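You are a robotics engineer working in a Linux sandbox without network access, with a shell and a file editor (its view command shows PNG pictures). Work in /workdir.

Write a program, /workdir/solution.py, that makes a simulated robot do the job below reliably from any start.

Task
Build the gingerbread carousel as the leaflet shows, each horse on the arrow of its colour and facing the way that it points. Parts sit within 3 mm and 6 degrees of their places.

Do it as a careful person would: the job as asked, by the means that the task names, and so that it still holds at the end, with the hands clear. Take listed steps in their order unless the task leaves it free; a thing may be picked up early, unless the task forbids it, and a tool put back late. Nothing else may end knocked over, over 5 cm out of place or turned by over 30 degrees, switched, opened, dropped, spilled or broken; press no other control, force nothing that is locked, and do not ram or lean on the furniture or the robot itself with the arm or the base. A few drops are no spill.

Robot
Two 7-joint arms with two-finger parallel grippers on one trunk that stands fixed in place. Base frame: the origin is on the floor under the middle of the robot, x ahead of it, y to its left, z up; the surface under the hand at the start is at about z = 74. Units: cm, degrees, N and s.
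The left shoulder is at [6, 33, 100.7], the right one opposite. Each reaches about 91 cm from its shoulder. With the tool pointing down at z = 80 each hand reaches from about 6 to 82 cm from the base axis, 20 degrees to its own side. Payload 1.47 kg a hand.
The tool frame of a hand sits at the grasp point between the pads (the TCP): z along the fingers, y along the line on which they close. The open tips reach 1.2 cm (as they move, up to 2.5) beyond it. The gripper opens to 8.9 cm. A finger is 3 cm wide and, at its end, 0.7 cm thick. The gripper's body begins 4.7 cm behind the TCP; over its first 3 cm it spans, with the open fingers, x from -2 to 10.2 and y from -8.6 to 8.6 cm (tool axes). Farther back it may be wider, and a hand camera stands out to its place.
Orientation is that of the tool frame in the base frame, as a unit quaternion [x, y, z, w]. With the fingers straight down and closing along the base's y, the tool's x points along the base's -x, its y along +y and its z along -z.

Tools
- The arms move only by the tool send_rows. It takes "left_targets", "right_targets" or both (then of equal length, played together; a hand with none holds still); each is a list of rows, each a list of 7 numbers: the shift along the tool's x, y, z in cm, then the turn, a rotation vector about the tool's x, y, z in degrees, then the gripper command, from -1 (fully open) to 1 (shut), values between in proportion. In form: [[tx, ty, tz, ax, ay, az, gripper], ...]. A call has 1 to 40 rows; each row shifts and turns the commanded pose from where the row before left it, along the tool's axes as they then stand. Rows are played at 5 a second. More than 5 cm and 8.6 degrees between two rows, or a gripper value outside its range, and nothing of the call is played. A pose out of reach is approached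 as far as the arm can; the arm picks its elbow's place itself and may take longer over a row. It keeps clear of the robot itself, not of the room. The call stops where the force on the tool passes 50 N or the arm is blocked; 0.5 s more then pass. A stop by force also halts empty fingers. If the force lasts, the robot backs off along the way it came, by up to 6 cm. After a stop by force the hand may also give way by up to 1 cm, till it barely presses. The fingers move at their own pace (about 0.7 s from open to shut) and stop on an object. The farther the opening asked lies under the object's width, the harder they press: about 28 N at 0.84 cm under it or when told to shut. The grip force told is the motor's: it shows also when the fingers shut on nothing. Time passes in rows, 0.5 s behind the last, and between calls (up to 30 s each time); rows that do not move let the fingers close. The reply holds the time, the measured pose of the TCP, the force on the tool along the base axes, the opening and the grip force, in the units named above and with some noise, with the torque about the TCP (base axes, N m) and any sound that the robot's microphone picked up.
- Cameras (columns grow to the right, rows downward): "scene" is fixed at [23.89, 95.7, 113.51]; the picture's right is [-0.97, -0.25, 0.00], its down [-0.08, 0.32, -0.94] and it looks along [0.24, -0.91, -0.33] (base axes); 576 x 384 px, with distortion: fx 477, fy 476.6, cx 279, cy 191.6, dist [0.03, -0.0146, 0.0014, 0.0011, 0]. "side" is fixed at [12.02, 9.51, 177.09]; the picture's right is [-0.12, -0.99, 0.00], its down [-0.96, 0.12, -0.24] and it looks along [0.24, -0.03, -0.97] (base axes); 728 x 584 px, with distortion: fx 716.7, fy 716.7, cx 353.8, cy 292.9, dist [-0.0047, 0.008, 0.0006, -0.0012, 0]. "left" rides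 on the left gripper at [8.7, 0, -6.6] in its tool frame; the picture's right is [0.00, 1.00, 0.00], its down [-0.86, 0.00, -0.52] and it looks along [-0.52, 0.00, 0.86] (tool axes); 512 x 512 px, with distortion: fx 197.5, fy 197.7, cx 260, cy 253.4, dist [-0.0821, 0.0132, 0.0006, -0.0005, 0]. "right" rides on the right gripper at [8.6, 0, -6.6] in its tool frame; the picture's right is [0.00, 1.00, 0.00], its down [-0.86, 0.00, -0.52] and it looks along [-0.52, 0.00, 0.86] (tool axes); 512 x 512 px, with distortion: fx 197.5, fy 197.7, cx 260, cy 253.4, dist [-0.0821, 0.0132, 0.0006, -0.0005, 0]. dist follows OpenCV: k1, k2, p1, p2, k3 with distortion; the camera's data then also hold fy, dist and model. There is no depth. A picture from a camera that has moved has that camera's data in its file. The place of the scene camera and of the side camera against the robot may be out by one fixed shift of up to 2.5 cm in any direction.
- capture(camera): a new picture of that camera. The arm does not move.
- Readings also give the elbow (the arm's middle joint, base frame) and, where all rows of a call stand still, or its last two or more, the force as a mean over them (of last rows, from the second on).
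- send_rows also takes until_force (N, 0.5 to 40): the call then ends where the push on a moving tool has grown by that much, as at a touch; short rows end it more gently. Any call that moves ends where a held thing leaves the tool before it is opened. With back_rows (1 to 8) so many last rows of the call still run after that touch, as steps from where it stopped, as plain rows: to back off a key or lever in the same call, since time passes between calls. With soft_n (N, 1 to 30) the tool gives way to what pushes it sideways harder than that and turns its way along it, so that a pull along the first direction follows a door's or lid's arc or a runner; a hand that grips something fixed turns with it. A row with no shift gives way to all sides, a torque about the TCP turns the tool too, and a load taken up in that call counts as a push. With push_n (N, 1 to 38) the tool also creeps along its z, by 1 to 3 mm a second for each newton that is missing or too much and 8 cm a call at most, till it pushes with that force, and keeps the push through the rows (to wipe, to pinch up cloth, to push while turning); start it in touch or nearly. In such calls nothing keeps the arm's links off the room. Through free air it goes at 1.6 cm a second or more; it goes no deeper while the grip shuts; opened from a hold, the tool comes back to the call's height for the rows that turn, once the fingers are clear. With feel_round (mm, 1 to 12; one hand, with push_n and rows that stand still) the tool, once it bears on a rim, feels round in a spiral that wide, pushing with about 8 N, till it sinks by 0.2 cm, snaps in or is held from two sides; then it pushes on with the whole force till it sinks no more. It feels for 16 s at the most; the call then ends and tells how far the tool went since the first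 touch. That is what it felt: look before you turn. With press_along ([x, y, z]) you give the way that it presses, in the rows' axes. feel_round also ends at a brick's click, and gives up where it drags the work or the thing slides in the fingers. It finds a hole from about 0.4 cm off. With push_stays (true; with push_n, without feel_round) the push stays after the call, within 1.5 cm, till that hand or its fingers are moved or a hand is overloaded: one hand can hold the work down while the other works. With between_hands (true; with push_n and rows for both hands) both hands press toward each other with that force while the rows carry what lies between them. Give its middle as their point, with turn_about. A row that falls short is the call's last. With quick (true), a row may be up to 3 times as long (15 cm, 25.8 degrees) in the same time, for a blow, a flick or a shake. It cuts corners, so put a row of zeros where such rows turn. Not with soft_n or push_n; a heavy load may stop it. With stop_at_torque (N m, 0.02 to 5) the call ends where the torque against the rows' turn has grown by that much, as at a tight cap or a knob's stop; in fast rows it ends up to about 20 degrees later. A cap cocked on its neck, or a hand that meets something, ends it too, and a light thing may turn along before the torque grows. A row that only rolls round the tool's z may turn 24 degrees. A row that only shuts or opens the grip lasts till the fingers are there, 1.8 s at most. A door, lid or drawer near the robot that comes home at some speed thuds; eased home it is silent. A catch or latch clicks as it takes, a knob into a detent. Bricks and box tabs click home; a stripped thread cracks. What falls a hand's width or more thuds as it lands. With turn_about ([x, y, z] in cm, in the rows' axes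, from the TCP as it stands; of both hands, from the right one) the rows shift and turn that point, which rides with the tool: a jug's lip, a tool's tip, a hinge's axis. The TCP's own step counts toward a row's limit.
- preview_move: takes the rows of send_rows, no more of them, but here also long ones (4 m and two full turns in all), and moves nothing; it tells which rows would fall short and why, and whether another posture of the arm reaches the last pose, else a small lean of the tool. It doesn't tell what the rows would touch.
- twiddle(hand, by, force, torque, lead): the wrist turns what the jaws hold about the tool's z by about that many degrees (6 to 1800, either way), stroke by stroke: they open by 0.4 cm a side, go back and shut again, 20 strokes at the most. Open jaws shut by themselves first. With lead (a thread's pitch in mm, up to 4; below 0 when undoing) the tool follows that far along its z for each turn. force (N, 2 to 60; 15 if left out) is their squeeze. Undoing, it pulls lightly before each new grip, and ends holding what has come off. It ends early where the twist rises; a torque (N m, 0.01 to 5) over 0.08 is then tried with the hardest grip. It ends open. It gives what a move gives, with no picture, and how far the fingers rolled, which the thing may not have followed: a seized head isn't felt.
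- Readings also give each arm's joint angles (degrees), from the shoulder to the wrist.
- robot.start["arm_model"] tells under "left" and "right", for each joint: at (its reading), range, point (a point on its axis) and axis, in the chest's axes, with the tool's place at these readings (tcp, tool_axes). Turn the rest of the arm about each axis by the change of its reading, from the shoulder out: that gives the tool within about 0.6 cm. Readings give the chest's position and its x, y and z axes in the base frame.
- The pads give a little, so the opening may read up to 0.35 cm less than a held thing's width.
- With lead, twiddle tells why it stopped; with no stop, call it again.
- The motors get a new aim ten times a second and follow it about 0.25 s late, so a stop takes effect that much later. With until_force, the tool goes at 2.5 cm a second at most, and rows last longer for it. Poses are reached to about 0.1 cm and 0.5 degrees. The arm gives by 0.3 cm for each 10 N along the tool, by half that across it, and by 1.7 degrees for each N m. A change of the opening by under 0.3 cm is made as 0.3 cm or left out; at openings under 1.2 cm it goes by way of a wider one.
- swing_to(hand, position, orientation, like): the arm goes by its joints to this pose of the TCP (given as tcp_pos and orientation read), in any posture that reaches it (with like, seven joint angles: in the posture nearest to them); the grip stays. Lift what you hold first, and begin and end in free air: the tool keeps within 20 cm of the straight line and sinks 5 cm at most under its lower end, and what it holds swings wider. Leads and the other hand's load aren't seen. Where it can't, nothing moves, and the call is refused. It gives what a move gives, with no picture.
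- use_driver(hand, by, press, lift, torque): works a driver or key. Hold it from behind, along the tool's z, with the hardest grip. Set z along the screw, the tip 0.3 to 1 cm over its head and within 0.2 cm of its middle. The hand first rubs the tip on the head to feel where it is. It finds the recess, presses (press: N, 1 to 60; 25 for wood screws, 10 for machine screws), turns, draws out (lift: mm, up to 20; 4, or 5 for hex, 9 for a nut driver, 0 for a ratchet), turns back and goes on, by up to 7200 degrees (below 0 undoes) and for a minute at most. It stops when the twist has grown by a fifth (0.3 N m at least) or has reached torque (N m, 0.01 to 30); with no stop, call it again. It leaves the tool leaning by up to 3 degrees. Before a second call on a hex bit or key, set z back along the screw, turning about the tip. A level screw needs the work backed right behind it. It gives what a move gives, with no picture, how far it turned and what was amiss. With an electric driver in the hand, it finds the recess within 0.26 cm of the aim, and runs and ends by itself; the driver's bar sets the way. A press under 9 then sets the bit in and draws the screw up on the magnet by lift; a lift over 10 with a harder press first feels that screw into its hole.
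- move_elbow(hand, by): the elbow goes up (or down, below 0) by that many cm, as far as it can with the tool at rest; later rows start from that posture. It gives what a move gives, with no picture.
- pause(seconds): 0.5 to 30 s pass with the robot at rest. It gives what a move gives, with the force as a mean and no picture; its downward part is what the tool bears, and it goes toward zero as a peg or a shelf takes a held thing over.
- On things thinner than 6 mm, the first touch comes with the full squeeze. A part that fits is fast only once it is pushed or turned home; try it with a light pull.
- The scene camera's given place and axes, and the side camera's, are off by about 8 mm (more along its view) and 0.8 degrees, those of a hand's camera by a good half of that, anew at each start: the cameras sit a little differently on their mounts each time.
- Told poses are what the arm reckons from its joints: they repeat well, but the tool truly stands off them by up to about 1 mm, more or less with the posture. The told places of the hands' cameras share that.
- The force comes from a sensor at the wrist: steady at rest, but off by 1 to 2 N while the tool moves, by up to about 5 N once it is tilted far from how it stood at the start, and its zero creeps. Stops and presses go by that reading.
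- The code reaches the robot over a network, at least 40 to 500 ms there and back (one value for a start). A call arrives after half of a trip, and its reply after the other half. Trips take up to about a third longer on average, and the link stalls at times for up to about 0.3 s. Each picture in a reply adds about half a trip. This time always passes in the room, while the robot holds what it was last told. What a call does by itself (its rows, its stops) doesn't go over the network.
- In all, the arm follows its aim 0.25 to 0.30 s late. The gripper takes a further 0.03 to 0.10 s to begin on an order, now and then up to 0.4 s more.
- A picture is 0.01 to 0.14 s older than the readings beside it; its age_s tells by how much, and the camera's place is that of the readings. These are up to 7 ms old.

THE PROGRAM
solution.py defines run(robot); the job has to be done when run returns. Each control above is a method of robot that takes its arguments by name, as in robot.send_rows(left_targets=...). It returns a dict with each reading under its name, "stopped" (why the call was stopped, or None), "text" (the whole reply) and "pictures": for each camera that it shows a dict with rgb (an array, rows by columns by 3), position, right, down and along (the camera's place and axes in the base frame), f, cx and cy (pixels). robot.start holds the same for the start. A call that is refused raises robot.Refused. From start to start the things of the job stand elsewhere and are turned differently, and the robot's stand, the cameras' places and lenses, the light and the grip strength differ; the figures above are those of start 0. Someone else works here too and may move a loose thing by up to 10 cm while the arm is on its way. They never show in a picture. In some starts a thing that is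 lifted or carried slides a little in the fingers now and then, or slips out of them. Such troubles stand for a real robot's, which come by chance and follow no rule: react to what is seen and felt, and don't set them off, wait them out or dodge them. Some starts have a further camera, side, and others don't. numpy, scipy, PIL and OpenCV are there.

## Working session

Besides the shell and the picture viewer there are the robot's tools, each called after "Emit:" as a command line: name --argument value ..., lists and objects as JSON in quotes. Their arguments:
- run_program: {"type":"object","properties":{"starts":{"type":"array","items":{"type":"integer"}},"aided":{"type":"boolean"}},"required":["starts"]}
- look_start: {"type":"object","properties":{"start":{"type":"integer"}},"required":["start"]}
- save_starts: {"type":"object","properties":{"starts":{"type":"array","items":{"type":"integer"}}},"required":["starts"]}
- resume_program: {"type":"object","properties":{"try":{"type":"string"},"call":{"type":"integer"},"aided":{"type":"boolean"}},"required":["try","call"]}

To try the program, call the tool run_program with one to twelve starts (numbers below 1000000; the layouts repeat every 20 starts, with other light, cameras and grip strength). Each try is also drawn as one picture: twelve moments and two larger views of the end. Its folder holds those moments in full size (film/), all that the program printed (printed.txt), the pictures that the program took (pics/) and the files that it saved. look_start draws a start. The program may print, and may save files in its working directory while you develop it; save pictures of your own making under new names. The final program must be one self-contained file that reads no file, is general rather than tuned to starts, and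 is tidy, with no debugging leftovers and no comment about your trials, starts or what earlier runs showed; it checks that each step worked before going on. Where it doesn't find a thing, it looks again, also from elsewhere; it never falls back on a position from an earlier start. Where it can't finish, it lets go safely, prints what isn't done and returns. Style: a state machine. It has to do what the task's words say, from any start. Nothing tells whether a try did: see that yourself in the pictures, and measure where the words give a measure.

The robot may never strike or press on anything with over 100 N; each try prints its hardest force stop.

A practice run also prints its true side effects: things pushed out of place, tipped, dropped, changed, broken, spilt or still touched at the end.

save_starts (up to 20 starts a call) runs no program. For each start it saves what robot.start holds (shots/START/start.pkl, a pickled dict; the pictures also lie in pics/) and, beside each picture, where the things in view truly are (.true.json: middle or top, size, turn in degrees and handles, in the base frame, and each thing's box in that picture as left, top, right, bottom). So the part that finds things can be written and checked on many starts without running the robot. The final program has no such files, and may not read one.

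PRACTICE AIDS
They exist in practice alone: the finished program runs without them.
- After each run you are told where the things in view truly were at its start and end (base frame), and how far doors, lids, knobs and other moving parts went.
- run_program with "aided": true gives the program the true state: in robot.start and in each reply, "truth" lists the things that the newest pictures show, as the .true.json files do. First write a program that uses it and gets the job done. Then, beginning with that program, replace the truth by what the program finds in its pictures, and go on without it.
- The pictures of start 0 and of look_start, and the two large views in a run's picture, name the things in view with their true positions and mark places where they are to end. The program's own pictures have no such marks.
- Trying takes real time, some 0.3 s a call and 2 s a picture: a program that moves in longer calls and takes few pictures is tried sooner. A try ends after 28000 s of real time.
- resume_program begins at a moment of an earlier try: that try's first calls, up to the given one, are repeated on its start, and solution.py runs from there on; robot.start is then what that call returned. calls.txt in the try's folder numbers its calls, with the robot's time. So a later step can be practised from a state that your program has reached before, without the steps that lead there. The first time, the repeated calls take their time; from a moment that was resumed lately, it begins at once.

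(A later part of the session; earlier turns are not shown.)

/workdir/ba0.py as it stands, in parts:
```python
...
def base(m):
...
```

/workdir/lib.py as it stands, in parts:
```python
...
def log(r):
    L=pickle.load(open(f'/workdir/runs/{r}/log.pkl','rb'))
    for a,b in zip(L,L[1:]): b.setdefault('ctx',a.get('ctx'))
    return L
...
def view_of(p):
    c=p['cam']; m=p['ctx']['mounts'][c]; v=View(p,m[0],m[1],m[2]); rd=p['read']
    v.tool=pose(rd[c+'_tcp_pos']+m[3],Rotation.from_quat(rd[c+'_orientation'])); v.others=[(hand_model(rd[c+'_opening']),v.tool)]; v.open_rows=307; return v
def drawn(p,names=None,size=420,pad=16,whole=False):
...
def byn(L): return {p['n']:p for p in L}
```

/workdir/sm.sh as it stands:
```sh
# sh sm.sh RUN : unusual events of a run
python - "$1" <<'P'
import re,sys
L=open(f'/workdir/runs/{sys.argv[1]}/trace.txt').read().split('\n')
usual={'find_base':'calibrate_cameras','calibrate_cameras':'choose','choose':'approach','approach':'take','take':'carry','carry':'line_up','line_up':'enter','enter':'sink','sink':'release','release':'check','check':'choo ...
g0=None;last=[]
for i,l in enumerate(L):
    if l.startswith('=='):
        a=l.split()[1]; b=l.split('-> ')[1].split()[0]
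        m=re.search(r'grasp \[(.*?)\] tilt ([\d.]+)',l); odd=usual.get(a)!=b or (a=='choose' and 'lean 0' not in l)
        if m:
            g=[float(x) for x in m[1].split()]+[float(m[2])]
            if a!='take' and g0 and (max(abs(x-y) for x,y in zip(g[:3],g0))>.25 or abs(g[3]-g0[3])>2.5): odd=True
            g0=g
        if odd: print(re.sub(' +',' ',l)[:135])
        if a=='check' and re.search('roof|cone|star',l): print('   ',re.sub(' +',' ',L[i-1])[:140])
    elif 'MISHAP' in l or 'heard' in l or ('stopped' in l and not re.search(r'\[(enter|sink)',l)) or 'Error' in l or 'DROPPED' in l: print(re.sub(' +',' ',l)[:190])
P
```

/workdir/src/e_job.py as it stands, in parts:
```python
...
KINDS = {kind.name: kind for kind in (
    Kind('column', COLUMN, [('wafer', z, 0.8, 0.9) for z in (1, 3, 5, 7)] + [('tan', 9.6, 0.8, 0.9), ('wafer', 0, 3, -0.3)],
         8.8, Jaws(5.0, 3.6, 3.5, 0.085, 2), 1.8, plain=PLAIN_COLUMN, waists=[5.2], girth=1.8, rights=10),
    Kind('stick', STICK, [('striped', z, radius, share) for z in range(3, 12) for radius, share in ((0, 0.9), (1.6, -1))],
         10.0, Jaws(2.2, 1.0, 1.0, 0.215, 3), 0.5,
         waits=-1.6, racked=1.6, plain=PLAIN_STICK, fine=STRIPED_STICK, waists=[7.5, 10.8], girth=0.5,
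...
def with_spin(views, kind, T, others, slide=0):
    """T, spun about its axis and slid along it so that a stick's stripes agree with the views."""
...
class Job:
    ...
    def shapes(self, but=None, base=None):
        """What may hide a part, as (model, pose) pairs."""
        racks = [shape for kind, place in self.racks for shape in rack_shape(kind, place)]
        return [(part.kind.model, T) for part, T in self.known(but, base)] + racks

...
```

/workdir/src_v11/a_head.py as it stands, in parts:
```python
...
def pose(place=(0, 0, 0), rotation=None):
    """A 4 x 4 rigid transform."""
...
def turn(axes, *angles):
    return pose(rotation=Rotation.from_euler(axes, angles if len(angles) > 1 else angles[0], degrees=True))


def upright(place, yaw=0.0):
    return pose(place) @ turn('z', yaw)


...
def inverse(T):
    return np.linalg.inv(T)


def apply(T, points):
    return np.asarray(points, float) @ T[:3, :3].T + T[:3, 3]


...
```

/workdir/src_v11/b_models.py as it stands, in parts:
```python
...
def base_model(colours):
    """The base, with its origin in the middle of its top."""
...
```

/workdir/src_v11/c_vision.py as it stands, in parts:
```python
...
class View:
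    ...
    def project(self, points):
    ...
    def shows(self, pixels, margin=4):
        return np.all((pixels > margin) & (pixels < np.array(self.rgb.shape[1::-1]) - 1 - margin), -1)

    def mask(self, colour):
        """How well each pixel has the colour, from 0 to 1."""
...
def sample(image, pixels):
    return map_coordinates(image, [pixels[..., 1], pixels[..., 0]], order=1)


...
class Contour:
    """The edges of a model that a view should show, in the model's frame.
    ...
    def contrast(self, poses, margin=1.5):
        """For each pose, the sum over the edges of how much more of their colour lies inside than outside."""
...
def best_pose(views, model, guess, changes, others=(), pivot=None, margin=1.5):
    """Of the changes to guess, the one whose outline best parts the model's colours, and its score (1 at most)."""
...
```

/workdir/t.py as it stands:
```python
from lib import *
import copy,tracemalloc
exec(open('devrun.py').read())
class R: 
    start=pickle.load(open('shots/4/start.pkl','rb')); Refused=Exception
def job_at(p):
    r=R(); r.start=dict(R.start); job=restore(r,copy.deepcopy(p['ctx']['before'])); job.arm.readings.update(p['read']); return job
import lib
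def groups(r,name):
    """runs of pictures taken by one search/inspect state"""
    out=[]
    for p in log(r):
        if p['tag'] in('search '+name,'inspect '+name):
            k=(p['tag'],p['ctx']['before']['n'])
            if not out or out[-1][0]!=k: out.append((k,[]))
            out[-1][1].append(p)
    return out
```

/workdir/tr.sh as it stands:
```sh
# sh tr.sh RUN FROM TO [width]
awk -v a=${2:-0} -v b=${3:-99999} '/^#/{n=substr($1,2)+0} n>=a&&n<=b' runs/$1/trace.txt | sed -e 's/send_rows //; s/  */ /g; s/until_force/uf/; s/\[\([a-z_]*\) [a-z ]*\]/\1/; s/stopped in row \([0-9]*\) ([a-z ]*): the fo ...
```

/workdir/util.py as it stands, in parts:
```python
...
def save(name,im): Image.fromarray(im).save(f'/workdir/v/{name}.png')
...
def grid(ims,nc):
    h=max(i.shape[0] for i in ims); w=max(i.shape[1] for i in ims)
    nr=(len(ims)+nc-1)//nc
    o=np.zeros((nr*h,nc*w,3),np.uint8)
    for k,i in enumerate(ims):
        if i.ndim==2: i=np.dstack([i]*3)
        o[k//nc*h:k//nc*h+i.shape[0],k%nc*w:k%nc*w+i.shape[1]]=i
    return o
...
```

```bash
cd /workdir; rm -rf src_v11; cp -r src src_v11; for s in 66 67 68 69 70 71 72 73 74 75 76 77; do echo "--- $s"; sh sm.sh 036_start$s | cut -c1-135 | grep -v "^== choose.*lean [12]0"; done; ls runs/036_start69/film
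```

```text
--- 66
     fit roof sup 0.90 n 1517 [-0.02 0.027 -0.025 -0.102 0.224 -0.076 -0.009] rel [-0.02 0.027 7.975] yaw -0.1 tilt 0.2
     fit cone sup 0.90 n 141 [-0.147 -0.032 -0.102 0.625 0.712 -0.267 -0.011] rel [-0.15 0.062 8.712] yaw -30.3 tilt 0.9
     fit star sup 0.73 n 71 [-0.049 0.121 -0.088 -1.315 -0.585 0.905 0.016] rel [-0.105 -0.019 12.756] yaw 90.9 tilt 1.3
== choose star -> finish n 450 cpu 0.0 
== finish -> None n 452 cpu 0.1 
--- 67
     fit roof sup 0.89 n 1611 [-0.031 -0.028 -0.016 -0.016 -0.087 -0.151 -0.013] rel [-0.031 -0.028 7.984] yaw -0.2 tilt 0.1
     fit cone sup 0.81 n 155 [-0.067 -0.049 -0.058 0.364 0.947 -0.533 -0.004] rel [-0.084 0.028 8.785] yaw -32.0 tilt 1.0
     fit star sup 0.85 n 77 [-0.103 -0.041 -0.058 0.4 -0.542 -0.217 -0.001] rel [ 0.043 -0.086 12.789] yaw 89.8 tilt 0.5
== choose star -> finish n 454 cpu 0.0 
== finish -> None n 456 cpu 0.1 
--- 68
     fit roof sup 0.82 n 1433 [ 0.041 0.01 -0.013 0.116 0.125 -0.047 -0.022] rel [0.041 0.01 7.987] yaw -0.0 tilt 0.2
     fit cone sup 0.85 n 139 [ 0. 0.089 -0.016 0.161 1.035 -0.271 -0.001] rel [0.071 0.145 8.801] yaw -33.3 tilt 1.0
     fit star sup 0.76 n 68 [-0.047 -0.084 0.033 0.268 -0.23 1.23 -0. ] rel [ 0.114 0. 12.87 ] yaw 91.3 tilt 0.4
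== choose star -> finish n 434 cpu 0.0 
== finish -> None n 436 cpu 0.1 
--- 69
#220 t506.8 [carry stick] send_rows right 29 [38.97, -15.36, 96.45] e(-10.65 -17.19 0.06) F[-0.5, -0.2, -0.5] o0.76 g0.1 stopped in row
== line_up stick -> lost n 221 cpu 2.6 grasp [ 1.502 -0.167 11.595] tilt 8.4
== lost stick -> search n 223 cpu 0.0 
== search stick -> inspect n 238 cpu 69.8 [('stick', ([-4.6, -19.9], 46)), ('stick', ([-11.5, -35.4], 0)), ('stick', ([-11.5, -40.0], 0
== inspect stick -> choose n 249 cpu 10.1 mid [ 37.371 -18.23 82.635] axis [-0. 0. 1.] y [ 0.776 -0.631 0. ]
== enter stick -> back_out n 267 cpu 2.4 miss [ 0.065 0.021 -0.402] grasp [-0.007 -0.037 10.161] tilt 0.3
== back_out stick -> enter n 268 cpu 0.0 
== enter stick -> back_out n 274 cpu 2.0 miss [ 0.011 0.04 -0.428] grasp [ 0.008 0.037 10.159] tilt 0.2
== back_out stick -> enter n 275 cpu 0.0 
== enter stick -> back_out n 281 cpu 1.6 miss [ 0.052 -0.017 -0.419] grasp [ 0.094 -0.022 10.159] tilt 0.5
== back_out stick -> enter n 282 cpu 0.0 
== enter stick -> back_out n 288 cpu 2.2 miss [ 0.054 0.013 -0.427] grasp [-0.039 0.101 10.167] tilt 0.5
== back_out stick -> enter n 289 cpu 0.0 
== enter stick -> back_out n 297 cpu 2.4 miss [-0.011 0.034 -0.436] grasp [ 0.118 0.121 10.167] tilt 0.7
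== back_out stick -> enter n 298 cpu 0.0 
== enter stick -> back_out n 304 cpu 2.1 miss [ 0.095 0.027 -0.427] grasp [ 0.104 -0.004 10.166] tilt 0.5
== back_out stick -> enter n 305 cpu 0.0 
== enter stick -> back_out n 309 cpu 2.4 miss [0.002 0.255 1.137] grasp [ 0.078 -0.028 10.102] tilt 1.0
== back_out stick -> enter n 310 cpu 0.0 
== enter stick -> back_out n 314 cpu 2.1 miss [-0.115 -0.21 1.008] grasp [ 0.125 -0.012 10.092] tilt 1.2
== back_out stick -> enter n 315 cpu 0.0 
     fit roof sup 0.80 n 1515 [ 0.021 0.014 -0.041 0.089 0.01 0.067 -0.019] rel [0.021 0.014 7.959] yaw 0.1 tilt 0.1
     fit cone sup 0.95 n 147 [ 0.011 0.035 -0.014 0.327 0.873 -0.69 0. ] rel [0.006 0.061 8.797] yaw -32.1 tilt 0.8
     fit star sup 0.92 n 71 [ 0.039 -0.094 -0.019 0.218 0.204 0.124 0.004] rel [ 0.045 -0.013 12.81 ] yaw 90.1 tilt 0.2
== choose star -> finish n 536 cpu 0.0 
== finish -> None n 538 cpu 0.1 
--- 70
     fit roof sup 0.89 n 1482 [ 0. 0.064 -0.061 -0.131 -0.08 -0.156 0.002] rel [0. 0.064 7.939] yaw -0.2 tilt 0.2
     fit cone sup 0.75 n 144 [ 0.046 -0.022 0.097 -0.092 0.928 -0.16 -0.01 ] rel [-0.001 -0.04 8.874] yaw -30.7 tilt 0.9
     fit star sup 0.87 n 68 [ 0.002 -0.021 0.021 0.025 -0.017 0.246 0.008] rel [ 0.024 0.056 12.788] yaw 90.2 tilt 0.2
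== choose star -> finish n 445 cpu 0.0 
== finish -> None n 447 cpu 0.1 
--- 71
== enter purple horse -> back_out n 84 cpu 1.5 miss [-0.036 -0.072 -0.365] grasp [ 0.01 -0.045 5.523] tilt 0.7
== back_out purple horse -> enter n 85 cpu 0.0 
== enter purple horse -> back_out n 94 cpu 1.3 miss [ 0.001 0.049 -0.245] grasp [0.086 0.011 5.413] tilt 1.1
== back_out purple horse -> enter n 95 cpu 0.0 
== enter stick -> back_out n 250 cpu 2.0 miss [ 0.04 0.033 -0.153] grasp [-0.004 -0.002 9.987] tilt 0.3
== back_out stick -> enter n 251 cpu 0.0 
     fit roof sup 0.92 n 1451 [ 0.04 -0.011 -0.058 0.066 -0.1 0.387 -0.003] rel [ 0.04 -0.011 7.942] yaw 0.4 tilt 0.1
     fit cone sup 0.72 n 138 [-0.108 0.018 -0.088 -0.254 1.05 0.093 -0.01 ] rel [-0.09 0.055 8.712] yaw -46.8 tilt 1.0
     fit star sup 0.88 n 69 [-0.03 -0.07 -0.011 0.588 -0.179 -0.549 0.004] rel [ 0.048 0.014 12.808] yaw 89.5 tilt 0.5
== choose star -> finish n 467 cpu 0.0 
== finish -> None n 469 cpu 0.1 
--- 72
#281 t603.2 [take roof] send_rows left 2 [43.88, 37.94, 78.65] e(-0.04 0.01 0.02) F[-0.3, 0.0, 0.2] o3.91 g2.2 stopped in row 2 (left h
     fit roof sup 0.90 n 1536 [ 0.013 0.047 -0.086 -0.06 -0.011 0.274 0.005] rel [0.013 0.047 7.914] yaw 0.3 tilt 0.1
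     fit cone sup 0.90 n 151 [ 0.029 0.027 -0.039 0.464 -0.112 -1.001 -0.01 ] rel [0.038 0.003 8.739] yaw -30.4 tilt 0.4
     fit star sup 0.81 n 72 [-0.026 -0.105 -0.058 0.673 -0.075 0.374 0. ] rel [ 0.051 0.025 12.721] yaw 90.4 tilt 0.5
== choose star -> finish n 439 cpu 0.0 
== finish -> None n 441 cpu 0.1 
--- 73
== line_up stick -> enter n 246 cpu 1.0 grasp [ 0.096 0.007 11.325] tilt 0.6
== enter roof -> sink n 290 cpu 3.0 miss [-0.057 -0.071 -1.187] grasp [ 0.051 -0.019 3.898] tilt 0.9
     fit roof sup 0.87 n 1556 [-0.044 -0.019 -0.037 -0.117 -0.017 -0.113 -0.014] rel [-0.044 -0.019 7.963] yaw -0.1 tilt 0.1
== approach gumdrop -> choose n 299 cpu 0.7 
== approach gumdrop -> choose n 302 cpu 0.7 
== choose gumdrop -> approach n 303 cpu 1.5 gumdrop right 165 180 lean 30
     fit cone sup 0.74 n 151 [-0.013 -0.094 0.053 -0.249 1.033 -0.022 -0.01 ] rel [-0.083 -0.04 8.884] yaw -45.5 tilt 1.0
     fit star sup 0.71 n 74 [-0.055 0.029 -0.177 0.573 -0.093 0.577 0.003] rel [-0.024 -0.007 12.67 ] yaw 90.6 tilt 0.6
== choose star -> finish n 453 cpu 0.0 
== finish -> None n 455 cpu 0.1 
--- 74
     fit roof sup 0.88 n 1481 [-0.005 0.005 -0.055 -0.13 -0.065 -0.056 -0.013] rel [-0.005 0.005 7.945] yaw -0.1 tilt 0.1
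     fit cone sup 0.96 n 146 [ 0.005 -0.069 0.001 0.161 0.767 -0.178 -0.003] rel [-0.025 -0.017 8.801] yaw -30.4 tilt 0.7
     fit star sup 0.75 n 71 [-0.006 0.008 -0.002 0.78 0.077 0.778 -0.007] rel [-0.005 0.051 12.83 ] yaw 90.8 tilt 0.8
== choose star -> finish n 448 cpu 0.0 
== finish -> None n 450 cpu 0.1 
--- 75
== enter yellow horse -> sink n 64 cpu 1.5 miss [ 0.2 -0.254 -0.442] grasp [0.424 0.001 5.465] tilt 4.2
     fit roof sup 0.91 n 1462 [-0.037 -0.019 -0.025 -0.093 0.144 0.066 -0.005] rel [-0.037 -0.019 7.975] yaw 0.1 tilt 0.2
== approach gumdrop -> choose n 317 cpu 0.7 
== approach gumdrop -> choose n 320 cpu 0.7 
== enter cone -> sink n 421 cpu 1.4 miss [-0.076 0.054 -0.67 ] grasp [-0.1 0.001 2.56 ] tilt 6.2
     fit cone sup 0.84 n 141 [-0.058 -0.05 0.033 -0.012 0.845 -0.147 -0.009] rel [-0.047 0.035 8.86 ] yaw -47.1 tilt 0.9
     fit star sup 0.78 n 68 [-0.017 0.032 -0.021 0.221 -0.08 0.187 -0.02 ] rel [ 0.001 0.018 12.832] yaw 90.2 tilt 0.5
== choose star -> finish n 447 cpu 0.0 
== finish -> None n 449 cpu 0.0 
--- 76
     fit roof sup 0.84 n 1517 [-0.022 0.032 -0.001 0.134 0.123 -0.013 -0.008] rel [-0.022 0.032 7.999] yaw -0.0 tilt 0.2
     fit cone sup 0.81 n 146 [-0.012 0.032 0.105 -0.048 0.9 0.292 -0.012] rel [-0.035 0.057 8.956] yaw -32.7 tilt 0.9
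     fit star sup 0.78 n 72 [ 0.003 0.058 0.041 0.09 0.015 -0.769 -0.013] rel [-0.052 0.019 12.899] yaw 89.2 tilt 0.2
== choose star -> finish n 437 cpu 0.0 
== finish -> None n 439 cpu 0.1 
--- 77
     fit roof sup 0.80 n 1424 [-0.029 0.029 -0.031 0.165 0.133 0.068 -0.013] rel [-0.029 0.029 7.969] yaw 0.1 tilt 0.2
== approach gumdrop -> choose n 390 cpu 0.7 
== approach gumdrop -> choose n 393 cpu 0.9 
     fit cone sup 0.86 n 139 [-0.02 0.038 0.061 0.171 0.725 -0.428 -0.005] rel [-0.015 0.078 8.879] yaw -18.6 tilt 0.7
     fit star sup 0.93 n 67 [-0.027 -0.004 -0.029 -0.002 -0.284 -0.344 -0.005] rel [ 0.004 -0.01 12.873] yaw 89.6 tilt 0.1
== choose star -> finish n 459 cpu 0.0 
== finish -> None n 461 cpu 0.1 
00_0s.png
01_37s.png
02_74s.png
03_146s.png
04_208s.png
05_298s.png
06_371s.png
07_517s.png
08_736s.png
09_913s.png
10_1069s.png
11_1217s.png
```

```bash
cd /workdir; sh tr.sh 036_start69 214 223 190 | grep -v "sup 0.[0-3]"; echo; sh tr.sh 036_start69 249 324 150 | grep -v "sup 0.[0-3]" | grep -v "^== back" | awk 'NR<42 || /^==|STOP/'
```

```text
#215 t493.5 approach right 5 [30.52, -29.0, 91.97] e(0.01 0.01 -0.02) F[-0.3, -0.1, -0.4] o2.2 g0.0 
 fit stick sup 0.68 n 80 [-0.121 -0.094 0.002 0. 0. -0.065 -0.008] rel [-11.551 -30.835 -1.593] yaw -0.4 tilt 0.0
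 fit stick sup 0.71 n 252 [ 0.017 0.104 -0.023 0. 0. -0.847 -0. ] rel [-11.528 -30.778 -1.618] yaw 118.8 tilt 0.0
== approach stick -> take n 216 cpu 2.8 
#217 t499.6 take right 12 {'uf': 4} [30.47, -29.11, 86.83] e(0.05 -0.06 0.06) F[-0.3, -0.1, -0.4] o2.2 g0.0 
#218 t500.8 take right 1 [30.46, -29.11, 86.83] e(0.04 -0.06 0.06) F[-0.3, 0.1, -0.4] o1.01 g0.1 
#219 t502.7 take right 2 [30.46, -29.11, 86.83] e(0.04 -0.06 0.06) F[-0.2, -0.1, -0.4] o0.95 g16.8 
== take stick -> carry n 219 cpu 0.0 grasp [-0.014 0.009 10.058] tilt 0.2
#220 t506.8 carry right 29 [38.97, -15.36, 96.45] e(-10.65 -17.19 0.06) F[-0.5, -0.2, -0.5] o0.76 g0.1 stopped in row 17 (right hand): the held thing left the tool; the commanded ['heard: th
== carry stick -> line_up n 220 cpu 0.0 
== line_up stick -> lost n 221 cpu 2.6 grasp [ 1.502 -0.167 11.595] tilt 8.4
#222 t511.2 lost right 1 [38.98, -15.35, 96.45] e(0.01 0.01 0.00) F[-0.3, -0.2, -0.5] o2.16 g0.0 
#223 t513.0 lost right 5 [39.0, -15.35, 100.38] e(0.03 0.01 -0.00) F[-0.2, -0.2, -0.3] o2.16 g0.0 
== lost stick -> search n 223 cpu 0.0 

#250 t623.2 choose left 2 [37.44, -18.07, 95.96] e(-0.01 0.03 0.04) F[0.2, -0.7, -0.7] o2.23 g0.1 
#251 t627.1 choose swing_to left 0 [35.06, 45.11, 108.41] e(-2.39 63.21 12.49) F[0.2, -0.5, -0.6] o2.23 g0.1 
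== choose stick -> approach n 251 cpu 0.1 stick right 21 36 lean 0
#252 t629.4 approach swing_to right 0 [30.8, -20.76, 95.9] e(-4.12 19.46 -12.49) F[-0.3, -0.1, -0.3] o2.16 g0.0 
 fit stick sup 0.49 n 31 [-0.108 0.048 -0.001 0. 0. -0.049 -0.047] rel [ -4.502 -19.907 -1.673] yaw -129.4 tilt 0.0
#254 t632.4 approach right 6 [37.42, -18.12, 91.88] e(0.02 0.03 -0.04) F[-0.4, 0.2, -0.3] o2.16 g0.1 
 fit stick sup 0.55 n 100 [ 0.083 -0.064 0.001 0. 0. -0.085 0.008] rel [ -4.604 -19.931 -1.672] yaw -129.5 tilt 0.0
 fit stick sup 0.69 n 207 [-0.057 0.02 -0.036 0. 0. 9.093 -0.001] rel [ -4.562 -19.915 -1.709] yaw 35.7 tilt 0.0
== approach stick -> take n 255 cpu 3.3 
#256 t641.9 take right 28 {'uf': 3} [37.36, -18.19, 86.79] e(0.02 -0.04 0.11) F[-0.3, 0.2, -0.3] o2.16 g0.0 
#257 t643.2 take right 1 [37.37, -18.19, 86.81] e(0.03 -0.04 0.13) F[-0.2, 0.2, -0.4] o1.08 g0.1 
#258 t644.8 take right 2 [37.37, -18.19, 86.81] e(0.03 -0.04 0.13) F[-0.3, 0.4, -0.3] o1.01 g5.7 
== take stick -> carry n 258 cpu 0.0 grasp [-0.012 -0.034 10.129] tilt 0.2
#259 t649.9 carry right 21 [49.7, 1.69, 96.51] e(0.06 -0.10 0.12) F[-0.3, 0.4, -0.4] o1.01 g5.4 
#260 t653.1 carry right 12 {'uf': 3} [49.72, 1.69, 91.14] e(0.08 -0.10 0.12) F[-0.3, 0.4, -0.5] o1.01 g4.9 
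== carry stick -> line_up n 260 cpu 0.0 
 fit stick sup 0.78 n 198 [-0.005 -0.011 -0.025 0.05 -0.206 0.805 0.005] rel [ 7.82 -0.085 0.346] yaw 49.7 tilt 0.4
 fit stick sup 0.79 n 219 [-0.001 -0.01 0.013 -0.032 -0.232 0.377 0.004] rel [ 7.836 -0.099 2.608] yaw 50.2 tilt 0.3
 fit stick sup 0.80 n 218 [-0.001 -0.014 0.006 -0.063 -0.189 0.348 0.003] rel [ 7.842 -0.095 2.615] yaw 50.2 tilt 0.3
 fit base sup 0.91 n 172 [-0. -0.008 0.015 0.038 0.035 0.055 -0.005] rel [-0. -0.008 0.015] yaw 0.1 tilt 0.1
== line_up stick -> enter n 261 cpu 1.3 grasp [-0.042 -0.038 10.135] tilt 0.2
#262 t657.0 enter right 7 {'uf': 2.5} [49.74, 1.75, 89.71] e(0.11 -0.06 0.67) m(0.06 -0.04 1.17) F[-0.4, 0.4, -0.4] o1.01 g5.3 STOP6 
#263 t658.4 enter right 3 {'uf': 2.5} [49.6, 1.82, 88.98] e(-0.03 0.01 -0.06) m(-0.08 0.03 0.44) F[-0.4, 0.1, -0.3] o0.95 g5.4 
#264 t659.8 enter right 3 {'uf': 2.5} [49.58, 1.83, 88.88] e(-0.04 0.02 -0.01) m(-0.00 0.01 0.34) F[-0.3, 0.3, -0.4] o0.95 g5.5 
#265 t663.5 enter right 15 {'uf': 2.5} [49.58, 1.81, 88.17] e(-0.04 -0.00 0.22) m(-0.00 -0.01 -0.37) F[-0.3, 0.5, 0.2] o0.95 g5.7 STOP14 
#266 t665.2 enter right 5 {'uf': 2.5} [49.61, 1.84, 88.16] e(-0.01 0.03 0.21) m(0.03 0.02 -0.38) F[-0.2, 0.5, 0.6] o0.95 g4.9 STOP5 
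 fit stick sup 0.83 n 148 [ 0.006 0.011 -0.009 0.058 0.213 0.603 0.003] rel [ 7.891 0.02 -2.656] yaw 49.5 tilt 0.5
 fit stick sup 0.77 n 202 [-0.011 0.021 0.065 0.123 -0.837 0.562 0.002] rel [ 7.856 0.014 -0.43 ] yaw 49.6 tilt 0.4
 fit stick sup 0.78 n 201 [0.03 0.022 0.026 0.13 0.03 0.359 0.001] rel [ 7.864 0.022 -0.391] yaw 49.8 tilt 0.3
== enter stick -> back_out n 267 cpu 2.4 miss [ 0.065 0.021 -0.402] grasp [-0.007 -0.037 10.161] tilt 0.3
#268 t669.9 back_out right 5 [49.61, 1.82, 89.73] e(0.00 -0.02 -0.03) F[-0.3, 0.4, -0.6] o0.95 g5.1 
#269 t671.1 enter right 2 [49.54, 1.91, 89.72] e(0.04 0.01 -0.04) m(-0.00 0.09 1.16) F[-0.3, 0.4, -0.6] o0.95 g4.9 
#270 t672.7 enter right 4 {'uf': 2.5} [49.49, 1.87, 89.03] e(-0.01 -0.03 -0.03) m(-0.05 0.05 0.47) F[-0.4, 0.4, -0.4] o0.95 g5.2 
#271 t674.1 enter right 3 {'uf': 2.5} [49.49, 1.93, 88.86] e(0.01 0.01 -0.03) m(-0.05 0.11 0.30) F[-0.4, 0.5, -0.3] o0.95 g5.7 
#272 t677.9 enter right 14 {'uf': 2.5} [49.54, 1.94, 88.15] e(0.06 0.02 0.16) m(-0.00 0.12 -0.41) F[-0.2, 0.3, 0.5] o0.95 g5.8 STOP14 
#273 t679.5 enter right 4 {'uf': 2.5} [49.5, 1.91, 88.13] e(0.02 -0.01 0.14) m(-0.06 0.09 -0.43) F[0.1, 0.2, 2.1] o0.95 g5.2 
 fit stick sup 0.83 n 148 [ 0.012 -0.008 0.043 -0.401 0.023 0.52 0.004] rel [ 7.827 0.035 -2.663] yaw 49.3 tilt 0.6
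 fit stick sup 0.78 n 204 [ 0.004 -0.01 -0.009 -0.523 0.076 0.147 0.002] rel [ 7.81 0.044 -0.411] yaw 49.6 tilt 0.8
 fit stick sup 0.78 n 201 [ 0.001 -0.01 -0.003 -0.535 0.089 0.278 0.002] rel [ 7.81 0.041 -0.418] yaw 49.5 tilt 0.8
== enter stick -> back_out n 274 cpu 2.0 miss [ 0.011 0.04 -0.428] grasp [ 0.008 0.037 10.159] tilt 0.2
#275 t683.7 back_out right 5 [49.43, 1.92, 89.65] e(-0.05 -0.00 0.03) F[-0.4, 0.4, -0.6] o0.95 g5.4 
#279 t691.7 enter right 14 {'uf': 2.5} [49.56, 1.67, 88.15] e(-0.00 0.05 0.17) m(0.01 -0.09 -0.41) F[-0.4, 0.8, 0.5] o0.95 g5.8 STOP14 
#280 t693.4 enter right 4 {'uf': 2.5} [49.57, 1.69, 88.14] e(0.01 0.07 0.16) m(0.01 -0.10 -0.42) F[-0.7, 0.7, 0.3] o0.95 g6.0 STOP4 
== enter stick -> back_out n 281 cpu 1.6 miss [ 0.052 -0.017 -0.419] grasp [ 0.094 -0.022 10.159] tilt 0.5
#286 t705.4 enter right 16 {'uf': 2.5} [49.65, 1.87, 88.13] e(0.01 -0.06 0.19) m(0.10 0.07 -0.43) F[-0.5, 0.4, 0.3] o0.95 g5.6 STOP15 
#287 t707.1 enter right 4 {'uf': 2.5} [49.66, 2.0, 88.14] e(0.02 0.07 0.20) m(0.09 0.19 -0.42) F[-0.3, 0.1, 0.6] o0.95 g5.5 STOP4 
== enter stick -> back_out n 288 cpu 2.2 miss [ 0.054 0.013 -0.427] grasp [-0.039 0.101 10.167] tilt 0.5
#295 t722.2 enter right 13 {'uf': 2.5} [49.4, 1.76, 88.14] e(0.02 0.01 0.15) m(-0.16 -0.04 -0.43) F[0.3, 0.1, 0.4] o0.95 g6.1 STOP13 
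== enter stick -> back_out n 297 cpu 2.4 miss [-0.011 0.034 -0.436] grasp [ 0.118 0.121 10.167] tilt 0.7
#302 t736.1 enter right 15 {'uf': 2.5} [49.6, 1.78, 88.14] e(-0.10 0.02 0.19) m(0.00 -0.07 -0.43) F[0.0, 0.5, 0.1] o0.95 g6.1 STOP13 
#303 t738.0 enter right 5 {'uf': 2.5} [49.78, 1.76, 88.14] e(0.08 -0.00 0.19) m(0.18 -0.09 -0.43) F[-0.4, 0.2, 0.4] o0.95 g5.3 STOP5 
== enter stick -> back_out n 304 cpu 2.1 miss [ 0.095 0.027 -0.427] grasp [ 0.104 -0.004 10.166] tilt 0.5
#307 t745.0 enter right 4 {'uf': 2.5} [49.56, 2.02, 89.68] e(0.02 0.03 0.61) m(-0.00 0.24 1.11) F[-0.6, 0.4, 0.0] o0.95 g5.3 STOP3 
#308 t746.2 enter right 3 {'uf': 2.5} [49.6, 2.03, 89.64] e(0.06 0.04 0.57) m(0.04 0.25 1.07) F[-0.4, 0.2, -0.4] o0.95 g5.3 STOP2 
== enter stick -> back_out n 309 cpu 2.4 miss [0.002 0.255 1.137] grasp [ 0.078 -0.028 10.102] tilt 1.0
#312 t753.6 enter right 4 {'uf': 2.5} [49.53, 1.67, 89.55] e(-0.02 -0.06 0.55) m(-0.18 -0.27 1.05) F[-0.2, 0.5, -0.6] o0.95 g5.0 STOP3 
#313 t754.9 enter right 3 {'uf': 2.5} [49.54, 1.69, 89.5] e(-0.01 -0.04 0.50) m(-0.17 -0.25 1.00) F[-0.3, 0.7, -0.5] o0.95 g5.4 STOP2 
== enter stick -> back_out n 314 cpu 2.1 miss [-0.115 -0.21 1.008] grasp [ 0.125 -0.012 10.092] tilt 1.2
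#319 t768.8 enter right 15 {'uf': 2.5} [49.82, 1.95, 87.88] e(-0.09 -0.05 0.00) m(0.17 0.05 -0.61) F[-0.4, 0.3, 0.2] o0.95 g5.7 STOP15 
== enter stick -> sink n 320 cpu 1.4 miss [ 0.064 -0.018 -0.614] grasp [ 0.009 -0.035 10.095] tilt 0.6
#321 t772.0 sink right 11 {'uf': 2.5} [49.85, 1.98, 87.88] e(0.03 0.03 0.94) m(0.09 0.01 -0.61) F[-0.3, 0.1, 0.1] o0.95 g5.2 STOP3 
#322 t773.5 sink right 11 {'uf': 2.5} [49.84, 2.02, 87.86] e(0.02 0.07 0.92) m(0.08 0.05 -0.63) F[-0.2, 0.3, 0.3] o0.95 g5.7 STOP3 
== sink stick -> release n 322 cpu 0.0 miss [ 0.084 0.052 -0.634]
== release stick -> check n 324 cpu 0.0 
== check stick -> choose n 325 cpu 1.2 
== choose stick -> approach n 325 cpu 0.2 stick right 315 45 lean 0
```

```bash
cd /workdir; cat > e1.py <<'E'
from lib import *
ims=[]
L=log('036_start69')
for p in L:
    if p['n'] in (221,): ims.append(drawn(p,whole=True,size=375))
    elif 249<p['n']<326: ims.append(drawn(p,names=['stick'],size=375,pad=25))
save('a',grid(ims[:12],4))
E
python e1.py
```

```text
(no output)
```

View /workdir/v/a.png

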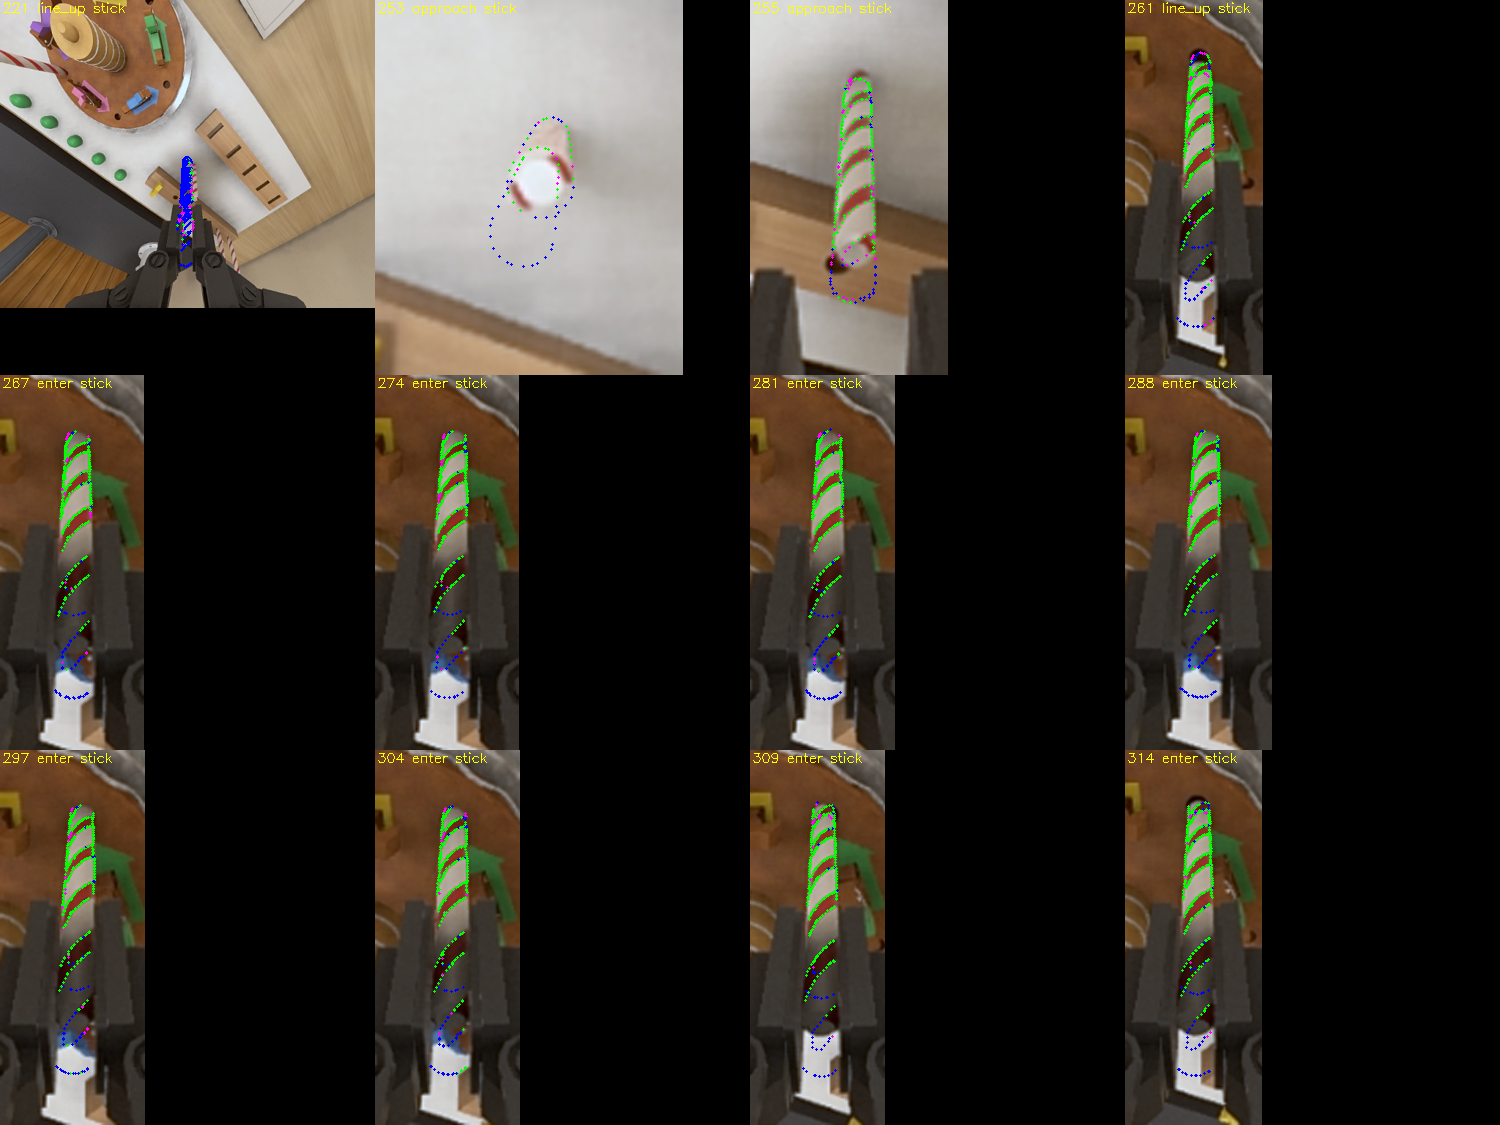

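```bash
cd /workdir; cat > e2.py <<'E'
from t import *
def curve(views,T,others,slides=np.arange(-3,3.01,.3)):
    kind=KINDS['stick']; out=[]
    S=np.array([[best_pose(views,kind.fine,T@turn('z',yaw),np.array([[0,0,s,0,0,0.]]),others)[1] for s in slides] for yaw in range(0,180,12)]) if 0 else None
    rows=[]
    for yaw in range(0,180,12):
        U=T@turn('z',yaw); cs=[Contour(v,kind.fine,U,others,spacing=2.5) for v in views]
        poses=np.array([U@pose((0,0,s)) for s in slides]); rows.append(sum(c.contrast(poses) for c in cs)/sum(len(c.points) for c in cs))
    return np.max(rows,0)
L=log('036_start69'); P=byn(L)
for k,G in groups('036_start69','stick'):
    job=job_at(G[0]); views=[view_of(p) for p in G[:3]]; others=[(job.base_model[:1],job.base)]+job.shapes(but=job.part)
    T=upright((37.33,-18.19,job.base[2,3]-3.0)); print(k,len(G)); print((100*curve(views,T,others)).round())
views=[view_of(P[253]),view_of(P[255])]
print((100*curve(views,T,others)).round()); print((100*curve(views[1:],T,others)).round())
ims=[drawn(p,names=['stick'],size=400,pad=30) for k,G in groups('036_start69','stick') for p in G]
save('a',grid(ims,4))
E
python e2.py
```

```text
('search stick', 223) 7
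[ 1.  1.  3.  1.  1.  4.  4.  6.  7.  9.  8. 11. 11. 12. 13. 18. 18. 19. 18. 17. 14.]
('inspect stick', 238) 3
[ 1.  0.  3.  3.  6.  6.  6.  9. 10. 14. 15. 15. 16. 16. 18. 19. 17. 19. 15. 16. 18.]
[16. 18. 20. 21. 24. 24. 27. 30. 31. 35. 34. 33. 34. 32. 30. 30. 31. 33. 30. 34. 31.]
[18. 21. 23. 23. 27. 27. 31. 35. 36. 40. 41. 39. 38. 38. 34. 36. 37. 39. 36. 38. 35.]
```

View /workdir/v/a.png

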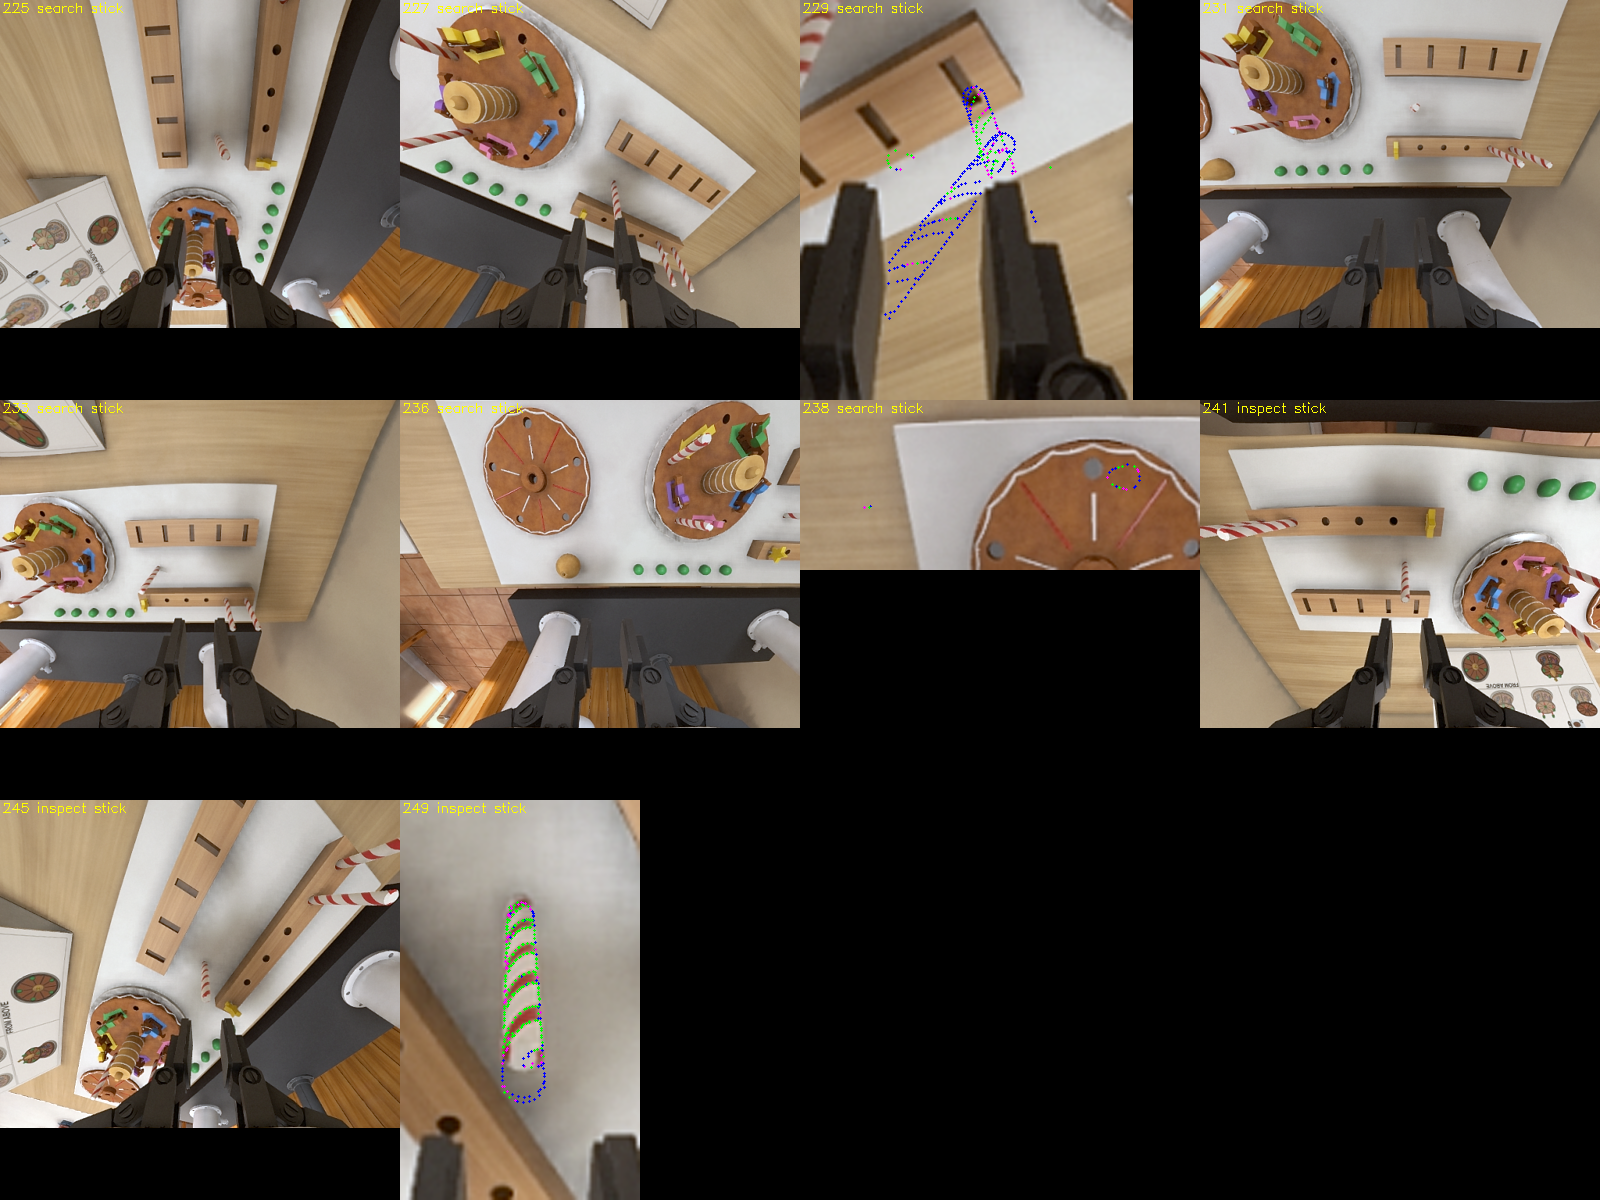

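```bash
cd /workdir; cat > e2.py <<'E'
from t import *
def with_ends(views, T, thr=0.4, col='rosy'):
    heights, redness = np.arange(-3, 14.6, 0.1), 0
    for view in views:
        eye = apply(inverse(T), view.eye)
        facing = np.arctan2(eye[1], eye[0])
        aside = (np.radians(80 * heights) - facing + np.pi / 2) % np.pi - np.pi / 2
        pixels = view.project(apply(T, np.c_[0.5 * np.cos(facing + aside), 0.5 * np.sin(facing + aside), heights]))
        redness += (sample(view.mask(col), pixels) - thr) * np.cos(aside) * view.shows(pixels) * (pixels[:,1]<view.open_rows)
    slide = heights[np.convolve(redness, np.ones(116), 'valid').argmax()]
    return slide
kind=KINDS['stick']
for k,G in groups('036_start69','stick'):
    job=job_at(G[0]); views=[view_of(p) for p in G[:3]]; others=[(job.base_model[:1],job.base)]+job.shapes(but=job.part)
    T=[f for f in groups('036_start69','stick')[1][1][-1]['fits']][-1]['pose']; print(k,T[2,3]-job.base[2,3],[with_ends(views,T,t).round(1) for t in(.2,.3,.4,.5)])
import glob
for r in sorted(glob.glob('runs/03[34]_*')):
    r=r[5:]
    try: GG=groups(r,'stick')
    except Exception: continue
    for k,G in GG:
        if not k[0].startswith('inspect') or len(G)!=3 or not G[-1].get('fits'): continue
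        f=G[-1]['fits'][-1]; T=f['pose']; views=[view_of(p) for p in G]
        if f['sup']<.4: continue
        T=with_spin(views,kind,T,[]); 
        print(r,k[1],apply(T,(0,0,5.8)).round(1),T[:3,2].round(2),f"{f['sup']:.2f}",[with_ends(views,T,t).round(1) for t in(.2,.3,.4,.5)])
E
python e2.py | sed 's/np.float64//g'
```

```text
('search stick', 223) -1.6723476096607612 [(-0.5), (-0.5), (-0.5), (-0.4)]
('inspect stick', 238) -1.6723476096607612 [(-0.3), (-0.3), (-0.3), (-0.3)]
033_start45 331 [ 36.7 -15.7  81.8] [-0.  0. -1.] 0.76 [(-1.8), (-1.8), (-1.8), (-1.8)]
033_start45 365 [ 36.7 -15.8  81. ] [ 0. -0.  1.] 0.67 [(2.3), (2.3), (2.3), (2.3)]
033_start45 415 [42.2 15.  79.9] [ 0. -0.  1.] 0.77 [(3.0), (3.0), (3.0), (3.0)]
033_start45 453 [37.6 19.2 77.7] [ 0.71 -0.64  0.29] 0.79 [(0.0), (0.0), (0.0), (0.0)]
033_start45 480 [41.9 25.7 76. ] [-0.86 -0.51 -0.  ] 0.75 [(0.0), (0.0), (0.0), (0.0)]
033_start45 508 [49.1 25.4 76. ] [ 0.87 -0.5  -0.  ] 0.73 [(0.0), (0.0), (0.0), (0.0)]
033_start45 536 [36.7 50.4 76. ] [-0. -1. -0.] 0.73 [(0.1), (0.1), (0.1), (0.1)]
033_start45 564 [49.1 25.5 76. ] [-0.87  0.5   0.  ] 0.75 [(0.1), (0.1), (0.1), (0.1)]
033_start46 256 [ 37.  -13.7  81.7] [ 0.  0. -1.] 0.66 [(-1.5), (-1.5), (-1.5), (-1.4)]
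033_start48 269 [ 31.4 -27.8  81.8] [-0.  0. -1.] 0.80 [(-1.3), (-1.3), (-1.3), (-1.3)]
033_start49 481 [39.7 -3.4 76.8] [-0.87  0.41 -0.28] 0.45 [(3.0), (2.7), (2.6), (2.6)]
033_start50 476 [ 28.  -30.7  76. ] [0.93 0.38 0.  ] 0.78 [(0.0), (0.0), (0.0), (0.0)]
033_start50 503 [35.3 18.9 75.9] [1.   0.01 0.  ] 0.71 [(0.0), (0.0), (0.0), (0.0)]
033_start51 265 [38.7 19.3 77.5] [0.73 0.48 0.49] 0.41 [(0.2), (0.2), (0.2), (0.2)]
033_start52 261 [56.1  9.9 74.6] [-0.13 -0.99 -0.  ] 0.69 [(-2.6), (-2.6), (-2.6), (-2.6)]
034_start57 225 [41.4  1.8 79. ] [-0.63  0.78  0.  ] 0.74 [(0.1), (0.1), (0.1), (0.1)]
034_start63 233 [41.7  2.4 81.7] [-0. -0.  1.] 0.61 [(0.2), (0.2), (0.2), (0.2)]
```

```bash
cd /workdir; cat > e2.py <<'E'
from t import *
kind=KINDS['stick']
def prof(view,T):
    heights=np.arange(-3,14.6,.1); eye = apply(inverse(T), view.eye)
    facing = np.arctan2(eye[1], eye[0])
    aside = (np.radians(80 * heights) - facing + np.pi / 2) % np.pi - np.pi / 2
    pixels = view.project(apply(T, np.c_[0.5 * np.cos(facing + aside), 0.5 * np.sin(facing + aside), heights]))
    s=sample(view.mask('rosy'), pixels); s[~view.shows(pixels)]=0
    return ''.join(str(int(9.9*x)) for x in s[::2]),pixels
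G=groups('036_start69','stick')[1][1]; P=byn(log('036_start69'))
T=G[-1]['fits'][-1]['pose']; ims=[]
print(' '*15+'|'+' '*57+'|')
for p in G+[P[253],P[255]]:
    v=view_of(p); s,px=prof(v,T); print(s)
    lo=(px[20:160].min(0)-12).astype(int).clip(0); hi=(px[20:160].max(0)+12).astype(int); k=5
    im=up(v.rgb[lo[1]:hi[1],lo[0]:hi[0]].clip(0,255).astype(np.uint8),k)
    for i,q in enumerate((px-lo+.5)*k): cv2.circle(im,tuple(q.astype(int).tolist()),1,(0,255,0) if 17<i<133 else (0,0,255),-1)
    ims.append(im)
save('a',grid(ims,5))
E
python e2.py
```

```text
               |                                                         |
0000000000000000000002320000013577740000046799961000999999940000389800000000000000000000
0000000000000000000000000000023200000001365310001258898520034799999100000000000000000000
0000000000000002441000001477640000048999630013799999700059999999786134100000000000000000
0000000000000000000000000000000000000000000000000000520000000000268750000000028200000000
0000000000000100000000357752001257999974001489999983079999999920138940000000000000000000
```

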